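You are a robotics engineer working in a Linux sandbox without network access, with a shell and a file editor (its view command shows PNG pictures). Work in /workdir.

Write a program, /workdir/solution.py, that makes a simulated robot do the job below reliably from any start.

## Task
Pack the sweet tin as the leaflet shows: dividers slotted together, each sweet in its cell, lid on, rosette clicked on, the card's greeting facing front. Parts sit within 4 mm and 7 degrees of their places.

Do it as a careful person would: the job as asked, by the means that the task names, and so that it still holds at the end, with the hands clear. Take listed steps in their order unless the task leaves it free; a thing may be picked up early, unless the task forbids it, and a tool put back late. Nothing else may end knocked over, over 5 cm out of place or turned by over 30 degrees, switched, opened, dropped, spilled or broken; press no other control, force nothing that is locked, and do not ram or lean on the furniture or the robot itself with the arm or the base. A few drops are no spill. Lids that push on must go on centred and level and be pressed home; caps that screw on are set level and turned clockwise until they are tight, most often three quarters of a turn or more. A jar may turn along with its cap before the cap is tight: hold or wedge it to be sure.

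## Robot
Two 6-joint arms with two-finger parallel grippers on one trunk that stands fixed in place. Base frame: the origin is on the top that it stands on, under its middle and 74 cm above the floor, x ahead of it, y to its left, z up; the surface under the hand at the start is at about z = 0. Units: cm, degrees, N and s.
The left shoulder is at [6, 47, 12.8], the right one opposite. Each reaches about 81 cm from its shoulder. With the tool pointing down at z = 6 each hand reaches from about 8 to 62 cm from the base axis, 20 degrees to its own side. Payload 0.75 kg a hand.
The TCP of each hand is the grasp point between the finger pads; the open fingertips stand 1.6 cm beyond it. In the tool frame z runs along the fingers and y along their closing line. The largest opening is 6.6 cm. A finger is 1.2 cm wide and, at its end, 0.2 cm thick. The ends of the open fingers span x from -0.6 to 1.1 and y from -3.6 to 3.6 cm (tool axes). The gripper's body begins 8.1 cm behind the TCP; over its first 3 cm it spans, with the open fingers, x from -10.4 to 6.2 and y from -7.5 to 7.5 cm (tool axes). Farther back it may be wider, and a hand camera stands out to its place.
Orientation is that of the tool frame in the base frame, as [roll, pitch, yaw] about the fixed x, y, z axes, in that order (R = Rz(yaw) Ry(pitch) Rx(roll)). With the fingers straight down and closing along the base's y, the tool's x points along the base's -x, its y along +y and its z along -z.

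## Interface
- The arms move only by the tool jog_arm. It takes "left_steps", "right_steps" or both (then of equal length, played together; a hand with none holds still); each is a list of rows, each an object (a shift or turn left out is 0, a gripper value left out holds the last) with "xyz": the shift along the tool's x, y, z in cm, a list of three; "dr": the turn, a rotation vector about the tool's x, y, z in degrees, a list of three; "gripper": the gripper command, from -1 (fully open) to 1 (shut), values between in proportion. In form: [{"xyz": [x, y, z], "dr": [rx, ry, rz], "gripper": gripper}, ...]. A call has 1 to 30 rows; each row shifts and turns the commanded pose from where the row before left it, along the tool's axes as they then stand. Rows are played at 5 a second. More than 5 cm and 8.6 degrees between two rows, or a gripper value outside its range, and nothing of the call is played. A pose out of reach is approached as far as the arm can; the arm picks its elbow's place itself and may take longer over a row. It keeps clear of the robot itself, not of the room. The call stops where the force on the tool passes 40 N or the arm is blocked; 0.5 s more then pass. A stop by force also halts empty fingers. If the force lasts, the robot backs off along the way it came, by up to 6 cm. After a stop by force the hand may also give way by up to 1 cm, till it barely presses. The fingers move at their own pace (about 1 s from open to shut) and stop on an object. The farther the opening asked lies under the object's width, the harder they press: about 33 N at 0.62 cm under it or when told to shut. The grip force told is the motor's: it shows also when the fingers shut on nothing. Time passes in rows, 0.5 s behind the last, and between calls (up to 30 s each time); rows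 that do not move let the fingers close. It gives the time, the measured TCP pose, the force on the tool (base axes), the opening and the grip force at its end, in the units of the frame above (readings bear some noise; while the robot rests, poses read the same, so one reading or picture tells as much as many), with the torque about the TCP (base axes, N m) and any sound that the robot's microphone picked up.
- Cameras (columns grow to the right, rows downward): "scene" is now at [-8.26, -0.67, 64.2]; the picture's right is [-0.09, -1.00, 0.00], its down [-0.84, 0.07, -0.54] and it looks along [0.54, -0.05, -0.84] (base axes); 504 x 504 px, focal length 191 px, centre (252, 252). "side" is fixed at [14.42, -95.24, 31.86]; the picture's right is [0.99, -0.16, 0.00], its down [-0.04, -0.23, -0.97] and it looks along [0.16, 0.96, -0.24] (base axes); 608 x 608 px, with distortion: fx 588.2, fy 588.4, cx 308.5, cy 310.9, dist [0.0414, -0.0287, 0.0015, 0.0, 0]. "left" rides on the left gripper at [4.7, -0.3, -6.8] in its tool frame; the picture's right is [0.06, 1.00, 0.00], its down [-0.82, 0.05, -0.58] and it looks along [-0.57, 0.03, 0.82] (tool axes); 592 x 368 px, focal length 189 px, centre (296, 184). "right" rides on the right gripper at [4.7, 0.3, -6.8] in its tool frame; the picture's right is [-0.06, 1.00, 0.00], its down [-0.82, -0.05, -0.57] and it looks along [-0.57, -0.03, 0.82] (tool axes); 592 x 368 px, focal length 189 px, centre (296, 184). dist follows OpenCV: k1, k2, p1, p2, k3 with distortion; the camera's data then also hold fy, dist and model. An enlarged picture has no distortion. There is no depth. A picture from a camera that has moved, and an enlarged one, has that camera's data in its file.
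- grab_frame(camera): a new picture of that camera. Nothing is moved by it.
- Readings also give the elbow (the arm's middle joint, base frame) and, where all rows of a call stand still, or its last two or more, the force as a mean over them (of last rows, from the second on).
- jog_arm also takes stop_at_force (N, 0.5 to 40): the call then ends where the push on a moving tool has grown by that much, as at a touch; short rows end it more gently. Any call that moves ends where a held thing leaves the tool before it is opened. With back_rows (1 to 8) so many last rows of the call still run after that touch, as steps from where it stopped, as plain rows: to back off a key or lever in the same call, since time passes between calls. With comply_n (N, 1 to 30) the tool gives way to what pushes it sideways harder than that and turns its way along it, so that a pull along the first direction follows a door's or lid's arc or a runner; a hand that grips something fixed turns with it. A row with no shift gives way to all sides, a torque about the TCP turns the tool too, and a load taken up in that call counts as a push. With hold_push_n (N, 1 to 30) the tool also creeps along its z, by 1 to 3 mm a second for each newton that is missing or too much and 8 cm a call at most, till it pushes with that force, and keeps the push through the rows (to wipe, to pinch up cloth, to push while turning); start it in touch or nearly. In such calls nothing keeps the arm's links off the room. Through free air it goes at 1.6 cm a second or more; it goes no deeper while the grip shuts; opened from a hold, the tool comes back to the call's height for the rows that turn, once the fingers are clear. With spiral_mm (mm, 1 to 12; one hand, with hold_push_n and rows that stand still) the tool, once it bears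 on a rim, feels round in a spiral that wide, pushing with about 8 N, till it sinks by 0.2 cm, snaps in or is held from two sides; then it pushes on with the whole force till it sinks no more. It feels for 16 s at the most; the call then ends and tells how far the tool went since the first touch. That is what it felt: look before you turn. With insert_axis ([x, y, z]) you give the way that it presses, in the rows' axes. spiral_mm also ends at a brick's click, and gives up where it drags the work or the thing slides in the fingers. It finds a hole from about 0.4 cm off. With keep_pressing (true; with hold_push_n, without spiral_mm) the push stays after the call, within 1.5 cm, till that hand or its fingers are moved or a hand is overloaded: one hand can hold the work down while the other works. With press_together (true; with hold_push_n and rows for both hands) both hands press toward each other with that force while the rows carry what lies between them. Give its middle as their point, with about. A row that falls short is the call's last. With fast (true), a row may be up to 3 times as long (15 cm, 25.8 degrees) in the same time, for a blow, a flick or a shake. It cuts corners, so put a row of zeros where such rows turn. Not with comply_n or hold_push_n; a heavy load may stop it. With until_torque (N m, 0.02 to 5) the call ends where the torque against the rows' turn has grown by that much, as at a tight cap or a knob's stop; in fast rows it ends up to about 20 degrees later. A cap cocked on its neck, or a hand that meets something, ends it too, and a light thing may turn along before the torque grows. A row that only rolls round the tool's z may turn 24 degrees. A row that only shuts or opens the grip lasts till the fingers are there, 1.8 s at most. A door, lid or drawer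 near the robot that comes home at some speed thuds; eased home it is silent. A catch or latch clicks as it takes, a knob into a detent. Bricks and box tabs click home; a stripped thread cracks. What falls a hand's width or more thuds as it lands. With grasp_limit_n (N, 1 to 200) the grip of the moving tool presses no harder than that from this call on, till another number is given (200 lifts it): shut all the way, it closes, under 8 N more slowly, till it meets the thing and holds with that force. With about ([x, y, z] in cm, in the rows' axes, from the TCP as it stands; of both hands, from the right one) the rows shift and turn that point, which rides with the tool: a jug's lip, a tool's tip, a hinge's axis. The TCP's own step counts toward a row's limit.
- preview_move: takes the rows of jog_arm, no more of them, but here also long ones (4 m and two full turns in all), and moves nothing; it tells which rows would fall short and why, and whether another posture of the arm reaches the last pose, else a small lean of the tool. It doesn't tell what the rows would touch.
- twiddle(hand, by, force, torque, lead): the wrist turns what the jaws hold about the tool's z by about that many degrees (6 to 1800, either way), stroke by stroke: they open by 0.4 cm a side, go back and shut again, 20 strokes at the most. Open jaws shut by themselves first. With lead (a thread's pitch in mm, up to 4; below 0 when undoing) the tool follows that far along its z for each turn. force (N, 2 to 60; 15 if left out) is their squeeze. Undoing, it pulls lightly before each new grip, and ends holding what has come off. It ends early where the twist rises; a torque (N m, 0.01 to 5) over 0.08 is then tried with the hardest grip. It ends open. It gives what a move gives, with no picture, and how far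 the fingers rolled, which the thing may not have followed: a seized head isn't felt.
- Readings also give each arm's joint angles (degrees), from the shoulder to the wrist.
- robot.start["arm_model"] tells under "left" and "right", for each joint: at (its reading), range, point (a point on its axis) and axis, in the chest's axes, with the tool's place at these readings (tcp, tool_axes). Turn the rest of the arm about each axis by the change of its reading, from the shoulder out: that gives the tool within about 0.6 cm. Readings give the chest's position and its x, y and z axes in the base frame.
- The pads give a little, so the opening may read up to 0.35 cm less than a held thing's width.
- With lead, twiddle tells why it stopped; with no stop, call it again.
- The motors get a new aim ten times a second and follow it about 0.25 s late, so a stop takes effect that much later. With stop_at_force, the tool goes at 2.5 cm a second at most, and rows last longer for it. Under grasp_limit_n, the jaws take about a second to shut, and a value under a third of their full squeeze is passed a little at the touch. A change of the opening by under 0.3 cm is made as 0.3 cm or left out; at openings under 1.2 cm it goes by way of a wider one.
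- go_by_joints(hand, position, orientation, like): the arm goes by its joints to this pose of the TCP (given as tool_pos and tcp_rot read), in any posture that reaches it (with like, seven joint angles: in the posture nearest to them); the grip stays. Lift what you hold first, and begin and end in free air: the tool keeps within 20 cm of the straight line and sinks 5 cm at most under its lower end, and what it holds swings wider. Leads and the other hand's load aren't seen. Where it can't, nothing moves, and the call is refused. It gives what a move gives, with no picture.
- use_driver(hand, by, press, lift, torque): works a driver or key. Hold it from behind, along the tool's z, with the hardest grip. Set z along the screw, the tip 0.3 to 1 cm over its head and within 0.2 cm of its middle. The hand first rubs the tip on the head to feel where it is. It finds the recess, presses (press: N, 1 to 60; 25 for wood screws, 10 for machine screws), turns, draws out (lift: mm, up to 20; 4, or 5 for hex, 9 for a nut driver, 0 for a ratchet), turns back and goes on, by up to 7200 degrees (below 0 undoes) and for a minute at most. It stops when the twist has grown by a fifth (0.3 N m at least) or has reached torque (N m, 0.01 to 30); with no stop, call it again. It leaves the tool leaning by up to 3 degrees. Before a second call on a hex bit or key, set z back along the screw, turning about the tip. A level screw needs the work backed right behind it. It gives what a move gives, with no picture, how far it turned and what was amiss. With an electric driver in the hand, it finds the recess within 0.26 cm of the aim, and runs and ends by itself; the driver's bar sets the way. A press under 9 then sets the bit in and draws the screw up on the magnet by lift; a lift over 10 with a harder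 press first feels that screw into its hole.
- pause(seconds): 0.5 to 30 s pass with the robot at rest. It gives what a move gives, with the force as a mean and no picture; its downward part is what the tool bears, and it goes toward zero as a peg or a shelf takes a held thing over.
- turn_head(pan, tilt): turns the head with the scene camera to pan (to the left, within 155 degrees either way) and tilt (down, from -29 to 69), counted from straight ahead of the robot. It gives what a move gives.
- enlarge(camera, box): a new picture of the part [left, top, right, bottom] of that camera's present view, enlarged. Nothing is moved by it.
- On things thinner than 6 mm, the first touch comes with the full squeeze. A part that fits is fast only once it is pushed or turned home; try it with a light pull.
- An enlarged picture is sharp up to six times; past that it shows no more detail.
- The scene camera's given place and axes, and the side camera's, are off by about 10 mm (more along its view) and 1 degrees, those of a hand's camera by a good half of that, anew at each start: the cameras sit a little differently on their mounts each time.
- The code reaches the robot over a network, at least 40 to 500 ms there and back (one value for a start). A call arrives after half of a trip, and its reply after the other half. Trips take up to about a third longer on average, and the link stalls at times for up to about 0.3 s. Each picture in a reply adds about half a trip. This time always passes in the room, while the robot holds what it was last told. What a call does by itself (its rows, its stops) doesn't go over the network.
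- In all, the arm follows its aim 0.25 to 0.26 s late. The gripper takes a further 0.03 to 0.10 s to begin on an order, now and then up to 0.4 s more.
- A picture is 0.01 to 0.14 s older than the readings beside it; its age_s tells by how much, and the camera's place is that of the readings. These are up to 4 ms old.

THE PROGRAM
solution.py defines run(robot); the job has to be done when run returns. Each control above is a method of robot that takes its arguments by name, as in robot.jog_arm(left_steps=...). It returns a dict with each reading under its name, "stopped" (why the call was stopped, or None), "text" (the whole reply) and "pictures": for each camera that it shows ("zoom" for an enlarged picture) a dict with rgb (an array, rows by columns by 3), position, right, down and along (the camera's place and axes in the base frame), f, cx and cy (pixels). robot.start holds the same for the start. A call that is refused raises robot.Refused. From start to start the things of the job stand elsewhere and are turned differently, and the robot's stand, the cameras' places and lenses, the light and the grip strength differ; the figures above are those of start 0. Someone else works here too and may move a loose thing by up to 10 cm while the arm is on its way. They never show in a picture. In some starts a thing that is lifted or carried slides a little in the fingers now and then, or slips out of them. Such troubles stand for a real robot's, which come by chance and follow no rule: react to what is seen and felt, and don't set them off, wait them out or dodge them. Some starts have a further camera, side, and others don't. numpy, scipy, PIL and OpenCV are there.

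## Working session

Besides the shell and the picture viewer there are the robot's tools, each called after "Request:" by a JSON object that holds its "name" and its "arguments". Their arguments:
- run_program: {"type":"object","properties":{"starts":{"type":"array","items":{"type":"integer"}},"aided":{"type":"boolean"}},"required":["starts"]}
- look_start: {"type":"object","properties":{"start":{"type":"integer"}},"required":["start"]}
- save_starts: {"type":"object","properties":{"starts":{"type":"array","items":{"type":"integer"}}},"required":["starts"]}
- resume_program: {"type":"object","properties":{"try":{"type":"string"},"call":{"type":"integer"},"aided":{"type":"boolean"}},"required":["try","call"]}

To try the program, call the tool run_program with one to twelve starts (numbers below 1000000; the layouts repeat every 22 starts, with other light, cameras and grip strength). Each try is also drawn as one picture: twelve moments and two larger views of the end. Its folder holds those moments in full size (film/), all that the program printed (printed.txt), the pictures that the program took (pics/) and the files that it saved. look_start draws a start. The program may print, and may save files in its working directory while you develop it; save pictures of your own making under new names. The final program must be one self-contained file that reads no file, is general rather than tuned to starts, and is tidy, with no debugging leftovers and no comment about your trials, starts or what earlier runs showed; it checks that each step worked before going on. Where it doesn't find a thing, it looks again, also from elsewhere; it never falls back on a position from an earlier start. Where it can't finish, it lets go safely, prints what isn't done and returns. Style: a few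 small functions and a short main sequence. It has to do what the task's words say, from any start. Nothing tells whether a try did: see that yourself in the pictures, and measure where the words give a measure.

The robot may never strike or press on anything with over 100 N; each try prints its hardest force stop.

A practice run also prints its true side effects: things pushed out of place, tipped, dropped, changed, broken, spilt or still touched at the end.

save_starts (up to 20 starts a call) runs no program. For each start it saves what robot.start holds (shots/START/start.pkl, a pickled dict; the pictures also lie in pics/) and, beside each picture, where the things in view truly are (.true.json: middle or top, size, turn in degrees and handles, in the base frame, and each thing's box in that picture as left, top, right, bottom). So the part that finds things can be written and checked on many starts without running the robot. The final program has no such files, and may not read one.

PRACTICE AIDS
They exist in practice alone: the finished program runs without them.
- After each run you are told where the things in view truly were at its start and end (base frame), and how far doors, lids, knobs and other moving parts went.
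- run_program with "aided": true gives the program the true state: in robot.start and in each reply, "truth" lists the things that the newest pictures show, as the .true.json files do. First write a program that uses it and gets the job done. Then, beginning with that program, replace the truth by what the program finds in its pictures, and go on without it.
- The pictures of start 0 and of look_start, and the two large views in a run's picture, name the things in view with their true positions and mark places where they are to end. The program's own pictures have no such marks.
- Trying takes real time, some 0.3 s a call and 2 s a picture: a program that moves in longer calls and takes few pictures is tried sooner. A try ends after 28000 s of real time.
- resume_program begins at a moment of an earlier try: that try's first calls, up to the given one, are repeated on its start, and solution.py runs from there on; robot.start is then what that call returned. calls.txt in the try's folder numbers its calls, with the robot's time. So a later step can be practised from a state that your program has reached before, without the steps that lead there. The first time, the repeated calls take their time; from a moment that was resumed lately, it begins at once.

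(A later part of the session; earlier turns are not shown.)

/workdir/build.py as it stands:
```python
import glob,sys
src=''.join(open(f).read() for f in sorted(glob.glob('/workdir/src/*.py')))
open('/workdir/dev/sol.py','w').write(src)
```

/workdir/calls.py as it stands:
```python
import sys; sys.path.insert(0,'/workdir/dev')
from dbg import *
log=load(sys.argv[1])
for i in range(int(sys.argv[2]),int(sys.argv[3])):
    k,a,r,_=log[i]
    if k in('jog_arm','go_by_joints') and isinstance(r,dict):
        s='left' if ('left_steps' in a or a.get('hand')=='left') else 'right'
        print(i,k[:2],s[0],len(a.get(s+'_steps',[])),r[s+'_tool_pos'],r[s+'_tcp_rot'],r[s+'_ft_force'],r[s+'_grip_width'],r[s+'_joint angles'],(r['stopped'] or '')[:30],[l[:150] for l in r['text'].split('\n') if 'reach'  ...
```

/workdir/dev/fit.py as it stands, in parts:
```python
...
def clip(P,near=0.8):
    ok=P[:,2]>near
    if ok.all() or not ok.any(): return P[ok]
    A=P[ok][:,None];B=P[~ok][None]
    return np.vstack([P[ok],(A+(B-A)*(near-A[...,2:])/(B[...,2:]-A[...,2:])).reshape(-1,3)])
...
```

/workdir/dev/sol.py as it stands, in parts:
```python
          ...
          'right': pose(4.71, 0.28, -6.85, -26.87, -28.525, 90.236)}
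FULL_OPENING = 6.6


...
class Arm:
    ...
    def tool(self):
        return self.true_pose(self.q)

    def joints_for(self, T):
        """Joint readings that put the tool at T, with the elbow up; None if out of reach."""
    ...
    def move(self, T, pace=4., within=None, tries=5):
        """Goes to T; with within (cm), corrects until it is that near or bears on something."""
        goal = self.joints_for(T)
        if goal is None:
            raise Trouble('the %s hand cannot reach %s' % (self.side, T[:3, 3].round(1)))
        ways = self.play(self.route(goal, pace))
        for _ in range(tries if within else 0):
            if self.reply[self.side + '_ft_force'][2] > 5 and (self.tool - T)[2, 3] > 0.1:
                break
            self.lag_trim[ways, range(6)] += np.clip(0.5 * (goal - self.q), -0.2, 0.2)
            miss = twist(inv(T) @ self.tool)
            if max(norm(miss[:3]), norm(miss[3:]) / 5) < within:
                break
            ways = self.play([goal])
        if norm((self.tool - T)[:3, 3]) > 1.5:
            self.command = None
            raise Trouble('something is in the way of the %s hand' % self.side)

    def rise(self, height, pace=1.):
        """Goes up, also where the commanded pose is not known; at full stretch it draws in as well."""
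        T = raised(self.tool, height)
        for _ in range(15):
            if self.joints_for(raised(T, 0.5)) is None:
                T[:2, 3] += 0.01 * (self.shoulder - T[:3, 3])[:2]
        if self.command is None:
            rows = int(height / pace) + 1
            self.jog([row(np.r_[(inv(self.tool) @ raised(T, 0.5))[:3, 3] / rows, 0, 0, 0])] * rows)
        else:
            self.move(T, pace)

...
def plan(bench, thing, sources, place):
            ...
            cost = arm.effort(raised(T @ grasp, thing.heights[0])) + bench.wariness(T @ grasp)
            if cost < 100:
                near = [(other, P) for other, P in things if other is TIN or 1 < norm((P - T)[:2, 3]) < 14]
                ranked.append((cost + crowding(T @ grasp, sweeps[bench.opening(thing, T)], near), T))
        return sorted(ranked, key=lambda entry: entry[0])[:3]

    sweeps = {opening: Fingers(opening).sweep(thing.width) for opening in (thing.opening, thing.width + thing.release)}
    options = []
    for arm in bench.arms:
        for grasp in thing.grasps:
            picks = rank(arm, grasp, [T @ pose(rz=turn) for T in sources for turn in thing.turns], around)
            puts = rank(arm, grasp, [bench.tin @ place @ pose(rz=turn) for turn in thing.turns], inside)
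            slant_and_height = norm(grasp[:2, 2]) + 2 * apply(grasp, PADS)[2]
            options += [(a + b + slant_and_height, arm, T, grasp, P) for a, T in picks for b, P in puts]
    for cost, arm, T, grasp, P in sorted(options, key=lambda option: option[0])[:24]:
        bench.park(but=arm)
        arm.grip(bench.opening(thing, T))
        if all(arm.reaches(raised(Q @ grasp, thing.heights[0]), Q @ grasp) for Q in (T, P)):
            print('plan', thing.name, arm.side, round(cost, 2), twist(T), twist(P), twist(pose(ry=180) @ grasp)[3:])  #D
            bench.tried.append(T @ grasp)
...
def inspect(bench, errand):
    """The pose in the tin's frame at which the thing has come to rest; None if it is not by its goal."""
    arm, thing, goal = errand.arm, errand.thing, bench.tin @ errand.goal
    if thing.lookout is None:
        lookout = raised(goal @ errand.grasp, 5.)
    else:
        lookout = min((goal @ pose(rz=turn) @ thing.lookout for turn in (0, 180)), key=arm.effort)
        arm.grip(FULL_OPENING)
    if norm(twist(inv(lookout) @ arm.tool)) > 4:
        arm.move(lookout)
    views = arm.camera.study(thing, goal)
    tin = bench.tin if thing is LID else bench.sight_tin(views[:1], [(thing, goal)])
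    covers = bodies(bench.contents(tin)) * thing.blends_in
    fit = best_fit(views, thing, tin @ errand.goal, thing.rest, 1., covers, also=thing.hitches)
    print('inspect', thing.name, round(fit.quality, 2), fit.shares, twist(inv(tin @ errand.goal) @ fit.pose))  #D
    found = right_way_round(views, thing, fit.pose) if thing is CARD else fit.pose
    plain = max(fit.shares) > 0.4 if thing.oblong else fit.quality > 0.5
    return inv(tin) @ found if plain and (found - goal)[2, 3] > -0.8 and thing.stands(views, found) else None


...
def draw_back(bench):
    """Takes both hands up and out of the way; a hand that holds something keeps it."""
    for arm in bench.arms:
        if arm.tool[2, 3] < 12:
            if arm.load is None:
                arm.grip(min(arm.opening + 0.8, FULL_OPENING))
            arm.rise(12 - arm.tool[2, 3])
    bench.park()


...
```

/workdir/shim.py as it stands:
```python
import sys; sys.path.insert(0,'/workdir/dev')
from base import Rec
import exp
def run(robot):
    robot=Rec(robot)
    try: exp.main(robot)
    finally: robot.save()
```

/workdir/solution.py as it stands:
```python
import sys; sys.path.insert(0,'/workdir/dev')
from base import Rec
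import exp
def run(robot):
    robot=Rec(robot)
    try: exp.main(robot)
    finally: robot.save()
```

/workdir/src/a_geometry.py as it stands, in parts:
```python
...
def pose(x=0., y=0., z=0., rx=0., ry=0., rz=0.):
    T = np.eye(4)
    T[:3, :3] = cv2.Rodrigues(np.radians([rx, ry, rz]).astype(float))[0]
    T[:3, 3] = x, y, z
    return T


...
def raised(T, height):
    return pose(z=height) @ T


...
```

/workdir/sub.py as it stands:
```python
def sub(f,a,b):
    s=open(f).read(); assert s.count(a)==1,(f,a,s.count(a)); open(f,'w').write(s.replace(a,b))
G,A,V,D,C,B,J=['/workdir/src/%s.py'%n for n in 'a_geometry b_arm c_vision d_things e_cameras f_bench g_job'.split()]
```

```bash
cd /workdir && awk '/^STATE s7 /,/^STATE s8 /' runs/048_start118/printed.txt | cut -c1-170; a=$(grep '^STATE s7 ' runs/048_start118/printed.txt | cut -d' ' -f4); b=$(grep '^STATE s8 ' runs/048_start118/printed.txt | cut -d' ' -f4); python calls.py 048_start118 $a $b | cut -c1-150
```

```text
STATE s7 call 455 time 596.4
plan carrot barfi left 5.46 [ 11.29  35.52   0.44  -0.    -0.   -60.  ] [ 20.23   2.46   0.6    0.     0.   -44.52] [ 0. -0.  0.]
  #159 carrot barfi q0.97 w0.94 n187 d [-0.15  0.42 -0.49 -0.   -0.   -0.  ]
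  #160 carrot barfi q0.97 w0.94 n215 d [ 0.03  0.01 -0.03  0.   -0.    0.  ]
  #161 carrot barfi q0.95 w0.92 n221 d [-0.04  0.03  0.    0.    0.   -0.  ]
TROUBLE the carrot barfi is not between the fingers
  #162 tin q0.98 w0.92 n756 d [ 0.    0.63  0.1  -0.15 -0.5  -2.72]
tin [ 20.23  -0.27   0.     0.     0.   -89.72] berth [ 20.    0.6   0.    0.    0.  -90. ]
  #163 scene carrot barfi q1.00 n18 [11.38 35.65  0.38 -0.  ]
  #164 scene besan laddoo q0.98 n45 [33.26 34.94  0.49  0.  ]
  #165 scene besan laddoo q0.93 n42 [40.37 35.16  0.37  0.  ]
  #166 scene besan laddoo q1.00 n25 [13.98 27.22  0.19  0.  ]
  #169 scene besan laddoo q0.93 n42 [40.43 35.21  0.3   0.  ]
  #170 scene pista peda q0.94 n49 [33.53 28.02  0.21  0.  ]
  #171 scene pista peda q0.96 n55 [40.5  28.15  0.27 -0.  ]
  #172 scene pista peda q0.94 n49 [24.38 30.68  0.14  0.  ]
  #180 scene coconut laddoo q1.00 n80 [40.75 21.17  0.21 -0.  ]
  #181 scene coconut laddoo q0.98 n82 [26.72 20.88  0.17 -0.  ]
  #182 scene coconut laddoo q1.00 n78 [33.8  21.05  0.09  0.  ]
plan carrot barfi left 5.61 [ 11.38  35.65   0.38  -0.     0.   -60.  ] [ 20.22   2.48   0.6    0.     0.   -44.72] [ 0. 10.  0.]
  #190 carrot barfi q0.97 w0.95 n211 d [-0.12  0.27 -0.4   0.   -0.   -0.  ]
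  #191 carrot barfi q0.99 w0.96 n222 d [ 0.05  0.03 -0.02 -0.   -0.   -0.  ]
  #192 carrot barfi q1.00 w0.96 n211 d [-0.01  0.03  0.02 -0.   -0.   -0.  ]
took carrot barfi 3.48 [ 0.1  -0.01 -0.32  0.02 -0.54  0.07]
  #193 tin q0.89 w0.86 n510 d [-0.05 -0.    0.01 -0.5  -0.13  0.01]
  #194 carrot barfi q0.99 w0.96 n246 d [ 0.02  0.    0.05  0.   -0.   -0.  ]
stage 0 miss [ 0.26 -0.46  1.06  0.95 -0.04 -0.12] held [ 0.12  0.   -3.93  0.02 -9.46  0.07]
  #195 tin q0.86 w0.79 n545 d [-0.    0.03  0.04 -0.52 -0.04  0.1 ]
  #196 carrot barfi q0.97 w0.95 n244 d [ 0.  0.  0. -0. -0. -0.]
stage 0 miss [ 0.13 -0.27 -0.59  0.66  0.26 -0.43] held [ 0.12  0.   -3.93  0.02 -9.46  0.07]
  #197 tin q0.87 w0.82 n533 d [ 0.03  0.01  0.02 -0.6  -0.08 -0.05]
  #198 carrot barfi q0.97 w0.95 n244 d [-0. -0. -0. -0. -0. -0.]
stage 0 miss [ 0.09 -0.16 -0.29  0.34  0.32 -0.23] held [ 0.12  0.   -3.93  0.02 -9.46  0.07]
  #199 tin q0.87 w0.80 n528 d [-0.02 -0.01  0.03 -0.47 -0.09 -0.04]
  #200 carrot barfi q0.97 w0.95 n244 d [ 0. -0. -0. -0. -0. -0.]
stage 0 miss [ 0.01 -0.02  0.06 -0.12 -0.01  0.07] held [ 0.12  0.   -3.93  0.02 -9.46  0.07]
  #201 tin q0.85 w0.77 n588 d [-0.02  0.02  0.02 -0.27  0.07  0.07]
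  #202 carrot barfi q0.94 w0.90 n243 d [ 0.01 -0.    0.02  0.   -0.   -0.  ]
stage 1 miss [-0.32  0.12 -0.26  0.    0.63 -0.03] held [ 0.13  0.   -3.91  0.02 -9.46  0.07]
  #203 tin q0.87 w0.80 n590 d [ 0.03  0.03  0.04 -0.27 -0.04  0.05]
  #204 carrot barfi q0.96 w0.94 n244 d [ 0. -0. -0. -0. -0.  0.]
stage 1 miss [-0.13  0.01 -0.02  0.03  0.1   0.23] held [ 0.13  0.   -3.92  0.02 -9.46  0.07]
down [-0.05  0.19 -0.02  0.11  0.3   0.14] [1.0, -2.0, -2.3]
  #205 tin q0.87 w0.82 n578 d [ 0.01 -0.04  0.06 -0.43 -0.24 -0.07]
  #206 carrot barfi q0.99 w0.96 n222 d [ 0.    0.   -0.08  0.   -0.   -0.  ]
inspect carrot barfi 0.99 [0.96 0.97] [ 0.    0.   -0.08  0.   -0.   -0.  ]
STATE s8 call 562 time 738.5
456 jo l 2 [24.4, -9.69, 8.26] [179.1, -22.1, -43.9] [1.0, -2.5, -0.1] 4.95 [75.6, 38.9, 0.0, 62.0, -12.3, 60.1, -144.2]  []
459 jo l 5 [24.41, -9.72, 9.18] [178.9, -22.5, -43.8] [-0.1, 1.3, -0.6] 4.95 [75.6, 38.2, 0.0, 61.5, -12.3, 60.8, -144.3]  []
460 jo l 30 [11.9, 33.95, 8.53] [179.1, 3.2, 121.1] [1.4, -6.3, -1.0] 4.95 [67.5, -39.7, 0.0, 151.6, -1.4, 65.1, 9.1]  []
461 jo l 3 [11.85, 33.98, 8.52] [179.2, 3.1, 121.1] [-0.8, 3.0, -1.9] 4.95 [67.6, -39.7, 0.0, 151.7, -1.4, 65.2, 9.2]  []
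464 jo l 7 [12.14, 34.37, 5.49] [179.1, 2.7, 120.8] [0.3, 1.5, 0.2] 4.95 [65.7, -35.9, 0.0, 156.2, -1.4, 57.2, 7.1]  []
465 jo l 5 [12.12, 34.46, 5.3] [179.0, 1.9, 120.7] [1.0, -2.6, -3.2] 4.95 [65.6, -35.0, 0.0, 156.2, -1.4, 57.1, 7.1]  []
468 jo l 10 [12.19, 34.45, 4.06] [179.2, 2.3, 120.9] [-1.2, 0.9, -2.2] 4.95 [65.3, -33.1, 0.0, 158.0, -1.3, 52.9, 7.0]  []
469 jo l 5 [12.2, 34.43, 4.07] [179.1, 2.4, 120.9] [-0.6, -1.9, -4.5] 4.95 [65.4, -33.1, 0.0, 158.0, -1.4, 52.8, 7.2]  []
470 jo l 5 [12.23, 34.43, 4.09] [179.2, 2.5, 120.7] [0.7, -2.7, -4.7] 4.95 [65.2, -33.2, 0.0, 158.0, -1.3, 52.8, 6.6]  []
471 jo l 5 [12.24, 34.42, 4.08] [179.1, 2.5, 120.8] [0.5, -2.3, -5.8] 4.95 [65.4, -33.1, 0.0, 158.0, -1.5, 52.8, 7.1]  []
472 jo l 5 [12.28, 34.3, 4.13] [179.0, 2.8, 120.8] [-1.3, 0.3, -4.9] 4.95 [65.5, -33.1, 0.0, 157.9, -1.6, 52.6, 7.3]  []
473 jo l 5 [12.24, 34.22, 4.35] [179.2, 3.2, 120.8] [2.5, -1.2, -5.2] 4.95 [65.6, -33.8, 0.0, 157.8, -1.4, 53.0, 7.2]  []
476 jo l 2 [12.27, 34.16, 4.43] [179.2, 3.4, 120.8] [0.6, 0.9, -1.6] 5.76 [65.6, -34.0, 0.0, 157.6, -1.5, 53.1, 7.3]  []
477 jo l 18 [12.62, 33.89, 13.24] [179.5, 6.0, 121.4] [0.5, 1.3, 3.3] 5.76 [64.8, -44.8, 0.0, 144.8, -1.2, 74.2, 6.4]  []
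478 jo l 12 [27.09, 39.2, 22.68] [179.9, 2.6, 161.7] [5.5, -1.4, 3.0] 5.76 [20.5, -27.2, 0.0, 116.4, -0.2, 88.3, 2.2]  []
489 jo l 2 [27.05, 39.19, 22.68] [179.9, 2.9, 161.7] [2.9, -0.8, 0.6] 4.95 [20.6, -27.5, 0.0, 116.6, -0.2, 88.1, 2.2]  []
492 jo l 11 [12.23, 34.11, 8.89] [178.3, -7.0, 121.2] [-0.6, -1.7, -4.9] 4.95 [65.4, -30.9, 0.0, 146.3, -0.9, 71.7, 6.8]  []
495 jo l 8 [12.4, 34.26, 6.04] [178.7, -7.1, 120.9] [0.8, -1.9, -6.4] 4.95 [64.3, -27.1, 0.0, 150.2, -0.7, 64.2, 5.4]  []
496 jo l 5 [12.26, 34.33, 5.86] [178.6, -7.3, 120.8] [0.1, -1.7, -6.1] 4.95 [64.7, -27.0, 0.0, 150.5, -0.7, 64.0, 5.7]  []
497 jo l 5 [12.22, 34.38, 5.81] [178.6, -7.4, 121.0] [-0.5, -0.7, -5.6] 4.95 [64.7, -27.0, 0.0, 150.7, -0.8, 63.9, 6.0]  []
498 jo l 5 [12.18, 34.44, 5.67] [178.5, -7.4, 121.2] [1.4, -1.6, -4.5] 4.95 [64.8, -26.9, 0.0, 150.9, -0.8, 63.6, 6.3]  []
499 jo l 5 [12.27, 34.39, 5.77] [178.7, -7.7, 120.9] [-0.3, -2.0, -5.4] 4.95 [64.5, -26.6, 0.0, 150.5, -0.7, 63.9, 5.6]  []
500 jo l 5 [12.22, 34.44, 5.63] [178.6, -7.8, 120.8] [0.1, -1.4, -5.9] 4.95 [64.6, -26.4, 0.0, 150.7, -0.8, 63.7, 5.7]  []
503 jo l 11 [12.24, 34.37, 3.73] [178.6, -7.5, 120.9] [0.6, -1.2, -5.4] 4.95 [64.6, -23.2, 0.0, 153.0, -0.8, 57.9, 5.8]  []
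504 jo l 5 [12.27, 34.36, 3.64] [178.6, -7.6, 121.2] [2.8, -0.6, -6.4] 4.95 [64.5, -22.8, 0.0, 153.0, -0.7, 57.6, 6.0]  []
505 jo l 5 [12.21, 34.39, 3.63] [178.6, -7.7, 121.1] [-0.8, -1.7, -6.7] 4.95 [64.6, -22.9, 0.0, 153.1, -0.7, 57.6, 6.1]  []
506 jo l 5 [12.22, 34.5, 3.62] [178.6, -7.6, 121.0] [0.2, -1.0, -6.2] 4.95 [64.5, -23.1, 0.0, 153.2, -0.8, 57.6, 5.9]  []
507 jo l 5 [12.45, 33.81, 3.82] [179.0, -6.8, 121.0] [1.6, -7.2, -2.3] 4.95 [64.3, -22.7, 0.0, 152.2, -0.4, 57.3, 5.5]  []
508 jo l 5 [12.24, 34.5, 3.52] [178.6, -7.7, 120.8] [-0.1, -0.5, -5.4] 4.95 [64.5, -22.8, 0.0, 153.3, -0.8, 57.4, 5.7]  []
511 jo l 2 [12.24, 34.36, 3.67] [178.7, -7.4, 120.9] [0.9, 0.7, -0.4] 3.48 [64.5, -23.1, 0.0, 153.0, -0.7, 57.6, 5.6]  []
512 jo l 10 [12.45, 33.91, 6.56] [178.8, -5.3, 120.8] [0.0, 0.5, 3.3] 3.48 [64.7, -28.7, 0.0, 149.9, -0.7, 64.3, 5.7]  []
513 jo l 8 [12.62, 33.44, 11.48] [178.8, -3.3, 120.8] [-0.9, -0.4, 2.8] 3.48 [65.2, -34.8, 0.0, 143.1, -0.9, 75.1, 6.1]  []
514 jo l 26 [19.88, 0.26, 9.55] [178.8, -7.3, 136.8] [3.7, -12.7, 0.2] 3.48 [72.4, 33.8, 0.0, 66.0, 2.5, 87.3, 28.8]  []
517 jo l 8 [19.98, 0.38, 9.61] [-179.6, -5.7, 136.6] [-4.1, 11.3, -2.4] 3.48 [72.1, 31.9, 0.0, 69.0, 3.1, 84.1, 28.2]  []
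518 jo l 5 [19.79, 0.84, 7.51] [178.8, -8.8, 136.8] [1.1, -0.6, -3.9] 3.48 [72.1, 34.4, 0.0, 68.9, 3.2, 85.0, 28.2]  []
519 jo l 5 [20.12, 0.54, 9.55] [-179.7, -5.9, 136.8] [-2.8, 9.7, -2.1] 3.48 [71.8, 31.7, 0.0, 69.4, 3.1, 84.0, 28.2]  []
520 jo l 5 [19.94, 0.91, 7.57] [178.9, -8.6, 137.0] [-0.5, -0.6, -3.2] 3.48 [71.8, 34.1, 0.0, 69.4, 3.2, 84.6, 28.2]  []
521 jo l 5 [20.21, 0.73, 9.09] [-179.6, -6.5, 136.8] [-2.8, 8.4, -2.3] 3.48 [71.5, 32.1, 0.0, 69.7, 3.4, 83.8, 27.8]  []
522 jo l 5 [19.97, 0.49, 7.92] [179.0, -7.7, 136.5] [2.6, -11.5, 0.0] 3.48 [72.1, 34.2, 0.0, 68.4, 2.8, 84.6, 28.1]  []
525 jo l 6 [20.12, 0.65, 8.95] [-179.8, -6.7, 136.8] [-2.4, 7.9, -2.3] 3.48 [71.7, 32.4, 0.0, 69.5, 3.4, 84.0, 27.9]  []
526 jo l 5 [20.22, 0.66, 7.66] [179.0, -8.1, 136.8] [4.0, -11.5, -0.7] 3.48 [71.7, 34.4, 0.0, 68.6, 3.0, 84.6, 27.9]  []
527 jo l 5 [20.17, 0.77, 8.87] [-180.0, -6.9, 136.9] [-3.9, 8.9, -1.5] 3.48 [71.6, 32.4, 0.0, 69.6, 3.3, 84.1, 27.9]  []
528 jo l 5 [19.97, 0.58, 7.81] [179.4, -8.1, 136.7] [3.6, -10.2, 0.7] 3.48 [71.9, 34.2, 0.0, 68.7, 3.3, 84.6, 28.0]  []
529 jo l 5 [20.27, 0.87, 8.55] [179.6, -7.2, 136.7] [-1.6, 7.4, -1.9] 3.48 [71.5, 32.8, 0.0, 69.5, 3.1, 84.2, 27.7]  []
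530 jo l 5 [20.06, 0.59, 8.2] [179.4, -7.8, 136.6] [2.5, -7.7, 0.2] 3.48 [71.8, 33.9, 0.0, 68.4, 3.2, 84.9, 27.9]  []
533 jo l 5 [20.18, 0.73, 8.63] [-180.0, -7.2, 136.8] [-2.6, 7.0, -2.2] 3.48 [71.5, 32.8, 0.0, 69.4, 3.5, 84.2, 27.7]  []
534 jo l 5 [19.99, 0.89, 7.81] [179.0, -8.4, 137.0] [0.9, -4.7, -0.6] 3.48 [71.8, 34.0, 0.0, 69.1, 3.2, 84.8, 28.1]  []
535 jo l 5 [20.1, 0.8, 8.56] [179.8, -7.4, 136.8] [-2.4, 6.3, -3.5] 3.48 [71.6, 32.9, 0.0, 69.5, 3.4, 84.3, 27.9]  []
538 jo l 12 [19.95, 0.91, 4.53] [179.5, -7.9, 136.6] [-1.7, 4.4, -3.9] 3.48 [71.8, 35.3, 0.0, 73.2, 3.4, 78.7, 27.4]  []
539 jo l 5 [20.13, 0.76, 5.2] [179.8, -7.1, 136.6] [2.5, -6.2, -0.3] 3.48 [71.7, 34.7, 0.0, 72.9, 3.3, 78.9, 27.4]  []
540 jo l 5 [20.08, 0.84, 4.91] [179.6, -7.6, 136.6] [1.7, -5.4, -0.7] 3.48 [71.7, 35.0, 0.0, 72.9, 3.4, 79.0, 27.4]  []
541 jo l 5 [20.02, 0.94, 4.94] [179.6, -7.7, 136.6] [-0.1, 1.0, -0.9] 3.48 [71.7, 34.9, 0.0, 73.1, 3.3, 79.1, 27.4]  []
542 jo l 5 [20.15, 0.62, 5.42] [179.9, -6.9, 136.7] [2.4, -7.3, 0.4] 3.48 [71.7, 34.6, 0.0, 72.6, 3.2, 78.9, 27.5]  []
543 jo l 5 [19.98, 1.13, 4.82] [179.4, -8.0, 136.7] [-1.5, 4.1, -1.1] 3.48 [71.7, 34.8, 0.0, 73.6, 3.4, 79.0, 27.4]  []
546 jo l 5 [19.95, 0.65, 5.34] [179.5, -7.1, 136.6] [-0.7, 1.0, -0.9] 3.48 [72.0, 34.7, 0.0, 72.5, 3.0, 79.3, 27.8]  []
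547 jo l 5 [20.04, 0.94, 4.93] [179.4, -7.6, 136.6] [-2.0, 6.6, -3.0] 3.48 [71.8, 34.9, 0.0, 73.1, 3.1, 79.1, 27.5]  []
548 jo l 5 [20.13, 0.7, 5.32] [179.6, -7.1, 136.5] [1.4, -7.2, -0.1] 3.48 [71.8, 34.7, 0.0, 72.5, 3.1, 79.2, 27.5]  []
549 jo l 5 [20.04, 1.02, 4.93] [179.3, -7.7, 136.7] [-2.3, 5.8, -2.7] 3.48 [71.8, 34.9, 0.0, 73.1, 3.1, 79.2, 27.6]  []
550 jo l 5 [20.19, 0.67, 5.24] [179.5, -7.1, 136.9] [2.6, -5.8, 1.2] 3.48 [71.8, 34.9, 0.0, 72.4, 3.0, 79.2, 27.8]  []
551 jo l 5 [20.04, 0.92, 5.09] [179.5, -7.4, 137.0] [-1.6, 4.2, -3.1] 3.48 [71.8, 34.6, 0.0, 73.3, 3.2, 78.8, 27.8]  []
554 jo l 6 [20.23, 0.98, 4.08] [179.4, -7.6, 136.9] [1.0, -2.0, -2.3] 3.48 [71.5, 35.5, 0.0, 73.8, 3.2, 77.8, 27.5]  []
555 jo l 5 [20.17, 0.61, 4.58] [179.9, -6.8, 136.8] [1.1, -6.1, 0.6] 3.48 [71.7, 35.1, 0.0, 73.3, 3.2, 77.6, 27.6]  []
556 jo l 5 [19.97, 1.14, 4.04] [179.3, -8.0, 136.8] [-0.4, 1.3, -1.8] 3.45 [71.7, 35.4, 0.0, 74.1, 3.3, 77.9, 27.6]  []
557 jo l 5 [20.12, 0.94, 4.15] [179.3, -7.4, 136.8] [-0.8, 6.3, -1.3] 3.45 [71.7, 35.4, 0.0, 73.8, 3.0, 77.7, 27.6]  []
558 jo l 5 [20.15, 0.8, 4.11] [179.4, -7.3, 136.8] [0.2, -0.1, -0.9] 3.45 [71.7, 35.6, 0.0, 73.5, 3.1, 77.7, 27.6]  []
559 jo l 2 [20.14, 0.85, 4.01] [179.4, -7.4, 136.8] [2.6, -8.2, -0.4] 4.07 [71.7, 35.6, 0.0, 73.8, 3.1, 77.5, 27.6]  []
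560 jo l 10 [20.24, 0.53, 8.18] [179.7, -7.1, 136.8] [0.5, -3.3, 0.0] 4.07 [71.7, 33.5, 0.0, 69.1, 3.1, 83.8, 27.9]  []
```

```bash
cd /workdir && cat src/d_things.py
```

```text
# ---------------------------------------------------------------- the things of the job

TRAY, PADS = 0.4, np.array([0.41, 0, 1.1])


def blend(rgb, *mixes, margin=2):
    """A score that is above zero for a colour where all these mixes of red, green and blue are."""
    return ((rgb @ np.transpose(mixes).astype(np.float32)).min(-1) - margin) / (rgb.sum(-1) + 30)


def pinch(x, z, yaw=0., tilt=0., roll=0.):
    """The tool's pose when the ends of its pads pinch at that place on a thing."""
    return pose(x, 0, z, rz=yaw) @ pose(rx=roll) @ hand(0, 0, 0, 0, tilt) @ pose(*-PADS)


class Thing:
    """Colour and shape of a thing, in a frame at the middle of its underside with x along it."""
    rest_height, oblong, squeeze, details, blends_in, roughness = 0., True, 200, (), True, 0.05
    label, label_side, lookout, leeway, plainness = None, (0, -1, 0), None, 0.33, 1.
    fittings, hitches, perches, pushes, drop, last_bit, sound = (), (), (), (), 0., 0.5, ''
    nudges = [(0, 0), (0, 0.2), (0, -0.2)]

    def shows(self, points, eye):
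        """Which points of the silhouette can be told by colour."""
        return np.ones(len(points), bool)

    def stands(self, views, T):
        """Whether the thing, with its silhouette at T, is upright."""
        return True

    def ends(self, inner, outer):
        """How plainly the thing ends between these colours, taken in steps outward across its edge."""
        inner, outer = self.colour(inner), self.colour(outer)
        return np.where((inner > 0) & (outer < 0), inner - outer, 0)

    def footprint(self, points):
        """Where, seen from above, the thing's colour is to be and where not."""
        return abs(self.beyond(points) + 0.15) < 0.3, abs(abs(self.beyond(points)) - 1.6) < 0.4

    def beyond(self, points):
        """How far points lie outside the thing's outline, seen from above."""
        return (abs(points[..., :2]) - np.divide(self.extent, 2)).max(-1)

    def distance(self, points):
        beside, above = self.beyond(points), points[..., 2] - self.height
        return np.where((beside > 0) & (above > 0), np.hypot(beside, above), np.maximum(beside, above))


class Fingers(Thing):
    def __init__(self, opening):
        self.opening = opening

    @staticmethod
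    def colour(rgb):
        return np.minimum(62 - rgb.max(-1), 3 * (15 - np.ptp(rgb, axis=-1))) / (rgb.max(-1) + 40)

    def parts(self, eye):
        blade = np.array([[1.517, 1.639, -1.6], [0.901, 0.18, 1.6], [0.901, 0, 1.61], [-0.082, 0, 1.59],
                          [-1.545, 0.4, -2.4]]) + [0, self.opening / 2, 0]
        return [blade, blade * [1, -1, 1]]

    def shows(self, points, eye):
        return points[:, 2] > -1.5

    def sweep(self, width):
        """Points along the edges of both fingers, from their ends up, as they close to that width."""
        return np.vstack([box([-0.08 - 0.33 * up, 0.9 + 0.19 * up],
                              np.outer([-0.5, 0.5], np.linspace(width, self.opening + 0.36 + 0.92 * up, 5)).ravel(), [1.6 - up])
                          for up in np.arange(0, 4, 0.15)])


class Tin(Thing):
    name, extent, height, floor, wall, map_height = 'tin', (22.6, 17.1), 4.57, 0.6, 0.29, 4.4
    width, opening, release = wall, 2., 1.7
    label = box(np.arange(-4, 4, 0.1), [-extent[1] / 2], np.arange(1.2, 3.8, 0.1))

    def __init__(self, *fittings):
        self.fittings = fittings

    @staticmethod
    def colour(rgb):
        return blend(rgb, (1, -1.1, 0), (1, 0, -1.4))

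    @staticmethod
    def ink(rgb):
        return blend(rgb, (0, 0.75, -1), (1, -1, 0))

    def parts(self, eye):
        (x, y), walls = np.divide(self.extent, 2), []
        for s in (-1, 1):
            walls += [box([s * x, s * (x - self.wall)], [-y, y], [self.floor * (s * eye[0] < x), self.height]),
                      box([-x, x], [s * y, s * (y - self.wall)], [self.floor * (s * eye[1] < y), self.height])]
        return walls

    def shows(self, points, eye):
        across = (abs(points[:, :2]) - np.divide(self.extent, 2)).argmax(1)
        steep = abs(eye - points)[range(len(points)), across] > 0.33 * norm(eye - points, axis=1)
        return (points[:, 2] > self.height - 0.3) | (points[:, 2] > 0.1) & steep

    def distance(self, points):
        return np.maximum(super().distance(points), -self.wall - self.beyond(points))


class GlazedTin(Tin):
    """The tin as it shows through the lid's window."""
    name = 'tin under the lid'

    @staticmethod
    def colour(rgb):
        return blend(rgb, (1, -0.97, 0), (0, -0.78, 1))

    def shows(self, points, eye):
        return (points[:, 2] > self.height - 0.3) & (self.beyond(points) > -0.1)


class Divider(Thing):
    height, rest_height, map_height = 2.4, TRAY, 2.
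    width, opening, release, last_bit = 0.2, 1.8, 1.1, 0.85
    turns, play, heights = (0, 180), (0.3, 0.03, 0.02, 0.1, 0.3, 0.2), (4.4, 3.)
    hitches = [(0, 0, 1.2), (0, 0, 2.3), (0, 0, 1.1, 0, 6), (0, 0, 1.1, 0, -6), (0, 0, 2, 0, 11), (0, 0, 2, 0, -11)]
    lookout, rest, tolerance = hand(0, -1.6, 7.5, 90, -15), (0.1, 0.02, 0.5, 0, 1.5, 0.1), 0.12

    def __init__(self, name, length):
        self.name, self.extent = name, (length, 0.2)
        self.details = [box([s * length / 2 - 2, s * length / 2 + 2], [-1, 1], [0, 3.5]) for s in (-1, 1)]
        self.grasps = [pinch(4.2 - length / 2, 1.9, 0, tilt) for tilt in (0, 10, 20, -10)]

    @staticmethod
    def colour(rgb):
        return blend(rgb, (0, 0.76, -1), (1, -0.92, 0), (-1, 1.85, -1))

    def parts(self, eye):
        x = self.extent[0] / 2
        return [np.vstack([box([-x, x], [-0.1, 0.1], [0.2, 2.2]), box([0.2 - x, x - 0.2], [-0.1, 0.1], [0, 2.4])])]

    def footprint(self, points):
        beyond, beside = abs(points[..., 0]) - self.extent[0] / 2, abs(points[..., 1])
        return ((beyond < 0) & (beside < 0.25),
                (beyond < 0) & (abs(beside - 1.75) < 0.15) | (abs(beyond - 1.4) < 0.6) & (beside < 1.5))


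class Grid(Thing):
    """The dividers that stand in the tin, known by their top edges."""
    colour = staticmethod(Divider.colour)

    def __init__(self, dividers):
        self.bodies = bodies(dividers)

    def parts(self, eye):
        return self.bodies

    def shows(self, points, eye):
        return points[:, 2] > Tin.floor + Divider.height - 0.05


class Lid(Thing):
    name, rest_height, map_height = 'lid', TRAY, 1.7
    turns, label, label_side = (0,), box(np.arange(-1.5, 1.6, 0.1), [6., 6.2, 6.4], [1.7, 2.]), (0, 0, 1)
    extent, rim, bar, plate, knob, height = (23.45, 17.95), 1.33, 0.33, 1.2, 3., 3.8
    slot, holder = 6.2, (1.8, 0.45, 2.4)
    width, opening, release, pushes, seat, leeway = 2.2, 4., 1.5, [28], 3.6, 1.
    play, heights, tolerance, perches = (0.1, 0.1, 0.1, 1, 1, 1), (3., 1.5), 0.1, (0, 2.5, 4.4)
    grasps, rest = [pinch(0, 2, yaw) for yaw in range(0, 360, 45)], (0.2, 0.2, 0.4, 1.5, 1.5, 0.5)

    @staticmethod
    def colour(rgb):
        glint = (rgb[..., :2].min(-1) - 220) / 300
        return np.maximum(blend(rgb, (0.36, 0.34, -1), (-1, 1.7, 0)), glint)

    @staticmethod
    def ink(rgb):
        return blend(rgb, (0.3, 0.3, -1))

    def shows(self, points, eye):
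        return abs(self.beyond(points) + 0.7) > 0.6

    def distance(self, points):
        knob = np.maximum(norm(points[..., :2], axis=-1) - 1.1, points[..., 2] - self.knob)
        return np.minimum(knob, (abs(points - [0, self.slot, 0]) - self.holder).max(-1))

    def parts(self, eye):
        (x, y), bars = np.divide(self.extent, 2), []
        for s in (-1, 1):
            bars += [box([s * x, s * (x - self.bar)], [-y, y], [self.rim * (s * eye[0] < x), self.rim]),
                     box([-x, x], [s * y, s * (y - self.bar)], [self.rim * (s * eye[1] < y), self.rim])]
        return bars + [rings((1.1, self.plate), (1.1, self.knob - 0.1), (1., self.knob)),
                       rings((0.3, self.knob), (0.3, self.height - 0.1), (0.2, self.height)),
                       box(*np.outer(self.holder[:2], [-1, 1]), [self.plate, self.holder[2]]) + [0, self.slot, 0]]


class ClosedTin(Lid):
    """The tin with its lid on, known by that lid."""
    name, rest_height, map_height = 'closed tin', 0., Lid.seat + Lid.rim

    def parts(self, eye):
        return [part + [0, 0, self.seat] for part in super().parts(eye)]


class Round(Thing):
    """A thing turned about its upright axis, given by pairs of radius and height."""
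    oblong, turns, rest_height = False, range(0, 360, 15), TRAY

    def __init__(self, name, profile, mixes):
        self.name, self.profile, self.mixes = name, np.array(profile), mixes
        self.extent, self.height = (2 * self.profile[:, 0].max(),) * 2, self.profile[-1, 1]
        self.map_height = 0.8 * self.height + TRAY

    def colour(self, rgb):
        return blend(rgb, *self.mixes)

    def parts(self, eye):
        return [rings(*self.profile)]

    def beyond(self, points):
        return norm(points[..., :2], axis=-1) - self.extent[0] / 2

    def footprint(self, points):
        return self.beyond(points) < -0.2, abs(self.beyond(points) - 1.1) < 0.4


class Sweet(Round):
    play, heights, tolerance, drop = (0.2, 0.03, 0.2, 0, 0, 0), (4.4, 1.), 0.15, 0.1
    width, opening, release, squeeze, blends_in = 3.5, 5., 0.6, 3, False
    grasps = [pinch(0, z, 0, tilt) for z in (2.6, 2.95) for tilt in (0, 10, 20, -10)]
    rest, middle, meridians, cup = (0.4, 0.4, 0.03, 0, 0, 0), 1.75, 16, [(0, 0.1), (1.52, 0.1), (1.88, 1.4)]
    details = [box([-2.4, 2.4], [-2.4, 2.4], [1.5, 3])]

    def __init__(self, name, profile, mixes, garnish):
        super().__init__(name, profile, mixes)
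        self.garnish = garnish

    def agreement(self, rgb):
        """How well colours go with the sweet itself, its garnish and its cup; walls may stand before it."""
        like, glare = self.colour(rgb) > 0, rgb.min(-1) > 215
        paper = (blend(rgb, *PAPER, margin=0) > 0) | glare
        own = like & ~glare & ~(paper & (rgb[..., 2] < 0.91 * rgb[..., 0]))
        wall = (TIN.colour(rgb) > 0) | (LONG.colour(rgb) > 0)
        return (np.select([own, like, wall], [1, 0.2, -0.25], -1), np.where(blend(rgb, *self.garnish) > 0, 8, -4 * like),
                np.select([paper & ~own, paper, like | wall], [0.45, -0.5, -0.7], -1))

    def skin(self):
        """Points all over the sweet, from its middle; their normals times their areas; their kinds: 0 for the
        sweet itself, 1 for the garnish and 2 for the paper cup; and 1 on its pleats, -1 on the edge of its foot."""
        line = np.vstack([self.cup, self.profile[self.profile[:, 1] > 1.4], [(0, self.height)]])
        run = np.r_[0, np.cumsum(norm(np.diff(line, axis=0), axis=1))]
        line = np.stack([np.interp(np.linspace(0, run[-1], 22), run, column) for column in line.T], 1)
        middles, steps = (line[1:] + line[:-1]) / 2, np.diff(line, axis=0)
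        points = rings(*middles, count=self.meridians) - [0, 0, self.middle]
        normals = rings(*steps[:, ::-1] * [1, -1] * middles[:, :1] * 2 * np.pi / self.meridians, count=self.meridians)
        kinds = np.where(middles[:, 1] < 1.45, 2, middles[:, 0] < 0.35)
        creases = np.where(norm(middles - self.cup[1], axis=1) < 0.2, -1, abs(middles[:, 1] - 0.72) < 0.52)
        return points, normals, kinds.repeat(self.meridians), creases.repeat(self.meridians)

    def stands(self, views, T):
        """An upright sweet shows its garnish on top, with its own colour round it."""
        top = apply(T, rings((0.15, self.height), (0.8, self.height - 0.15))).reshape(2, -1, 3)
        for garnish, around in (view.colours(view.pixels(top)) for view in views):
            own = np.median(around, 0)
            if np.mean(self.colour(around) > 0) > 0.7 and np.median(norm(garnish - own, axis=1)) > 0.2 * norm(own):
                return True
        return False

    def shows(self, points, eye):
        return points[:, 2] > 1.65

    def ends(self, inner, outer):
        step = norm(inner - outer, axis=-1) / (norm(inner, axis=-1) + 30)
        sharp = (self.colour(inner) > 0) & (step > np.where(self.colour(outer) < 0, 0.1, 0.3))
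        return step * sharp * (np.arange(sharp.shape[1]) < sharp.argmax(1)[:, None] + 7)


class Rosette(Round):
    play, heights, tolerance, drop = (0.1, 0.03, 0.1, 0, 0, 0), (2.5, 1.1), 0.08, 0.25
    width, opening, release, pushes, blends_in = 3.2, 4.8, 1.2, [5, 11], False
    nudges = [(0, 0), (0, 0), (0.12, 0), (-0.12, 0), (0, 0.12), (0, -0.12)]
    grasps = [pinch(0, 0.9, 0, tilt) for tilt in (0, 10, 20)]
    rest, roughness, sound, perches = (0.2, 0.2, 0.3, 0, 0, 0), 0.18, 'snap', [Lid.seat + Lid.plate - TRAY]
    details = [box([-2.4, 2.4], [-2.4, 2.4], [0, 2])]


class Card(Thing):
    name, extent, height, rest_height, map_height = 'card', (7., 0.2), 4.5, TRAY, 2.6
    width, opening, release, turns, plainness = 0.2, 1.4, 1.6, (0,), 0.8
    play, heights, tolerance, drop, leeway = (0.05, 0.03, 0.05, 0.2, 0.3, 0.4), (3., 1.6), 0.1, 0.1, 0.26
    grasps = [pose(rz=turn) @ pinch(x, 3.6, 0, tilt) for turn in (0, 180) for x, tilt in ((-1, 0), (1, 12), (2.5, 25))]
    lookout, rest, hitches = hand(0, -0.5, 7.5, 90, -15), (0.4, 0.05, 0.2, 0.3, 1, 0.5), [(0, 0, 1.2)]
    details = [box([-4.7, 4.7], [-1, 1], [0, 5])]
    label = box(np.arange(-3, 3, 0.1), [-0.1], np.arange(0.3, 3.8, 0.1))

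    @staticmethod
    def colour(rgb):
        glint = (rgb.min(-1) - 220) / 300
        return np.maximum(blend(rgb, (1, -0.905, 0), (0.1, -0.78, 1), (0.05, 0.86, -1), margin=0), glint)

    @staticmethod
    def ink(rgb):
        return blend(rgb, (1, -1.3, 0))

    def parts(self, eye):
        return [box(*np.outer(self.extent, [-0.5, 0.5]), [0, self.height])]

    def footprint(self, points):
        beyond, beside = abs(points[..., 0]) - self.extent[0] / 2, abs(points[..., 1])
        return (beyond < 0) & (beside < 0.5), abs(np.maximum(beyond, beside) - 2.2) < 0.4


BALL = [(1.75 * np.cos(a), 1.85 + 1.6 * np.sin(a)) for a in np.radians(np.arange(-20, 90, 15))]
DRUM = [(1.68, 1.2), (1.68, 2.9), (1.57, 3.12), (1.32, 3.22)]
PAPER = [(1, -0.94, 0), (-1, 1.2, 0), (0, 0.96, -1), (0, -0.7, 1)]
SWEETS = {'R': Sweet('carrot barfi', DRUM, [(-0.09, 1, -0.91), (0.36, -1, 0.64), (1, -1.3, 0)], PAPER),
          'Y': Sweet('besan laddoo', BALL, [(1, -0.77, -1), (-1, 1.7, 0), (0, 0.62, -1)], [(1, -1.15, 0), (0, -0.5, 1), (0, 0.9, -1)]),
          'G': Sweet('pista peda', DRUM, [(-1, 0.98, 0), (0, 0.68, -1)], [(0, -0.9, 1), (1, -0.88, 0), (-1, 1.1, 0)]),
          'W': Sweet('coconut laddoo', BALL, [(1, -0.91, 0), (0, 1.1, -1), (-0.75, 0, 1)], [(1, -1.5, 0), (0, -1, 1)])}
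ROSETTE = Rosette('rosette', [(1.62, 0), (1.62, 1.05), (1.52, 1.35), (0.4, 1.85)], [(1, -1.15, 0), (0, 0.7, -1)])
TIN, CLOSED_TIN, LID, CARD = Tin(), ClosedTin(), Lid(), Card()
LONG, SHORT = Divider('long divider', 21.8), Divider('short divider', 16.3)
FREE, ON_TABLE = (2, 2, 2, 5, 5, 5), (2, 2, 0, 0, 0, 5)
```

```bash
cd /workdir && python - <<'E'
from sub import *
sub(A,"""FULL_OPENING = 6.6
""","""FULL_OPENING, MOST_TRIM = 6.6, np.array([0.6, 1., 1.1, 0.6, 0.8, 0.6])
""")
sub(A,"""            self.lag_trim[ways, range(6)] += np.clip(0.5 * (goal - self.q), -0.2, 0.2)
""","""            trim = self.lag_trim[ways, range(6)]
            change = np.clip(0.5 * (goal - self.q), np.minimum(-0.2, -trim), np.maximum(0.2, -trim))
            self.lag_trim[ways, range(6)] = np.clip(trim + change, -MOST_TRIM, MOST_TRIM)
""")
sub(A,"""    def rise(self, height, pace=1.):
        \"\"\"Goes up, also where the commanded pose is not known; at full stretch it draws in as well.\"\"\"
        T = raised(self.tool, height)
        for _ in range(15):
            if self.joints_for(raised(T, 0.5)) is None:
                T[:2, 3] += 0.01 * (self.shoulder - T[:3, 3])[:2]
        if self.command is None:
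""","""    def drawn_in(self, T):
        \"\"\"The pose T; at full stretch, as much nearer to the shoulder as it takes to reach it.\"\"\"
        for _ in range(15):
            if self.joints_for(raised(T, 0.5)) is None:
                T = pose(*0.01 * (self.shoulder - T[:3, 3])[:2]) @ T
        return T

    def rise(self, height, pace=1.):
        \"\"\"Goes up, also where the commanded pose is not known.\"\"\"
        T = self.drawn_in(raised(self.tool, height))
        if self.command is None:
""")
sub(B,"""        arm.move(lookout)
""","""        arm.move(arm.drawn_in(lookout))
""")
sub(J,"""    for arm in bench.arms:
        if arm.tool[2, 3] < 12:
""","""    for arm in bench.arms:
        arm.lag_trim *= 0.5
        if arm.tool[2, 3] < 12:
""")
E
cat src/a_geometry.py; python build.py; cat dev/exp_full.py | tail -5; diff dev/exp.py dev/exp_full.py
```

```text
from contextlib import suppress
from itertools import product

import cv2
import numpy as np
from scipy.spatial.transform import Rotation

inv, norm = np.linalg.inv, np.linalg.norm


class Trouble(Exception):
    """A step did not work out."""


# ---------------------------------------------------------------- geometry (cm, degrees)

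def pose(x=0., y=0., z=0., rx=0., ry=0., rz=0.):
    T = np.eye(4)
    T[:3, :3] = cv2.Rodrigues(np.radians([rx, ry, rz]).astype(float))[0]
    T[:3, 3] = x, y, z
    return T


def twist(T):
    return np.r_[T[:3, 3], Rotation.from_matrix(T[:3, :3]).as_rotvec(degrees=True)]


def frame(position, axes):
    return pose(*position, *Rotation.from_matrix(axes).as_rotvec(degrees=True))


def heading(T):
    return np.degrees(np.arctan2(T[1, 0], T[0, 0]))


def wrap(angle, period=360):
    return (angle + period / 2) % period - period / 2


def apply(T, points):
    return np.asarray(points, float) @ T[:3, :3].T + T[:3, 3]


def raised(T, height):
    return pose(z=height) @ T


def hand(x, y, z, yaw=0., tilt=0.):
    """Fingers down, camera looking toward yaw; a tilt swings the fingers to the camera's side."""
    return pose(x, y, z, rz=yaw) @ pose(ry=180 + tilt)


def least_squares(residual, x, spread, scale, weights=1.):
    """Robust Gauss-Newton with a prior of that spread about zero; gives x and its information."""
    x = np.array(x, float)
    for _ in range(3):
        r = residual(x)
        J = np.stack([(residual(x + 1e-3 * e) - r) / 1e-3 for e in np.eye(len(x))], 1)
        weight = weights / (1 + (r / scale) ** 2) ** 2
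        information = J.T @ (J * weight[:, None])
        x -= np.linalg.solve(information + np.diag(1 / spread ** 2), J.T @ (r * weight) + x / spread ** 2)
    return x, information
    sol.lie=new
def main(robot):
    trace(); checkpoints(robot); keep_lies()
    sol.run(robot)
    print('-'*2400)
```

```bash
cd /workdir && python - <<'E'
from sub import *
sub(J,"""        arm.lag_trim *= 0.5
""","""        arm.lag_trim[:] = 0
""")
sub(J,'''    """Takes both hands up and out of the way; a hand that holds something keeps it."""''','''    """Takes both hands up and out of the way, with their trims set back; a hand that holds something keeps it."""''')
E
python build.py; cmp shim.py solution.py
```

```text
(no output)
```

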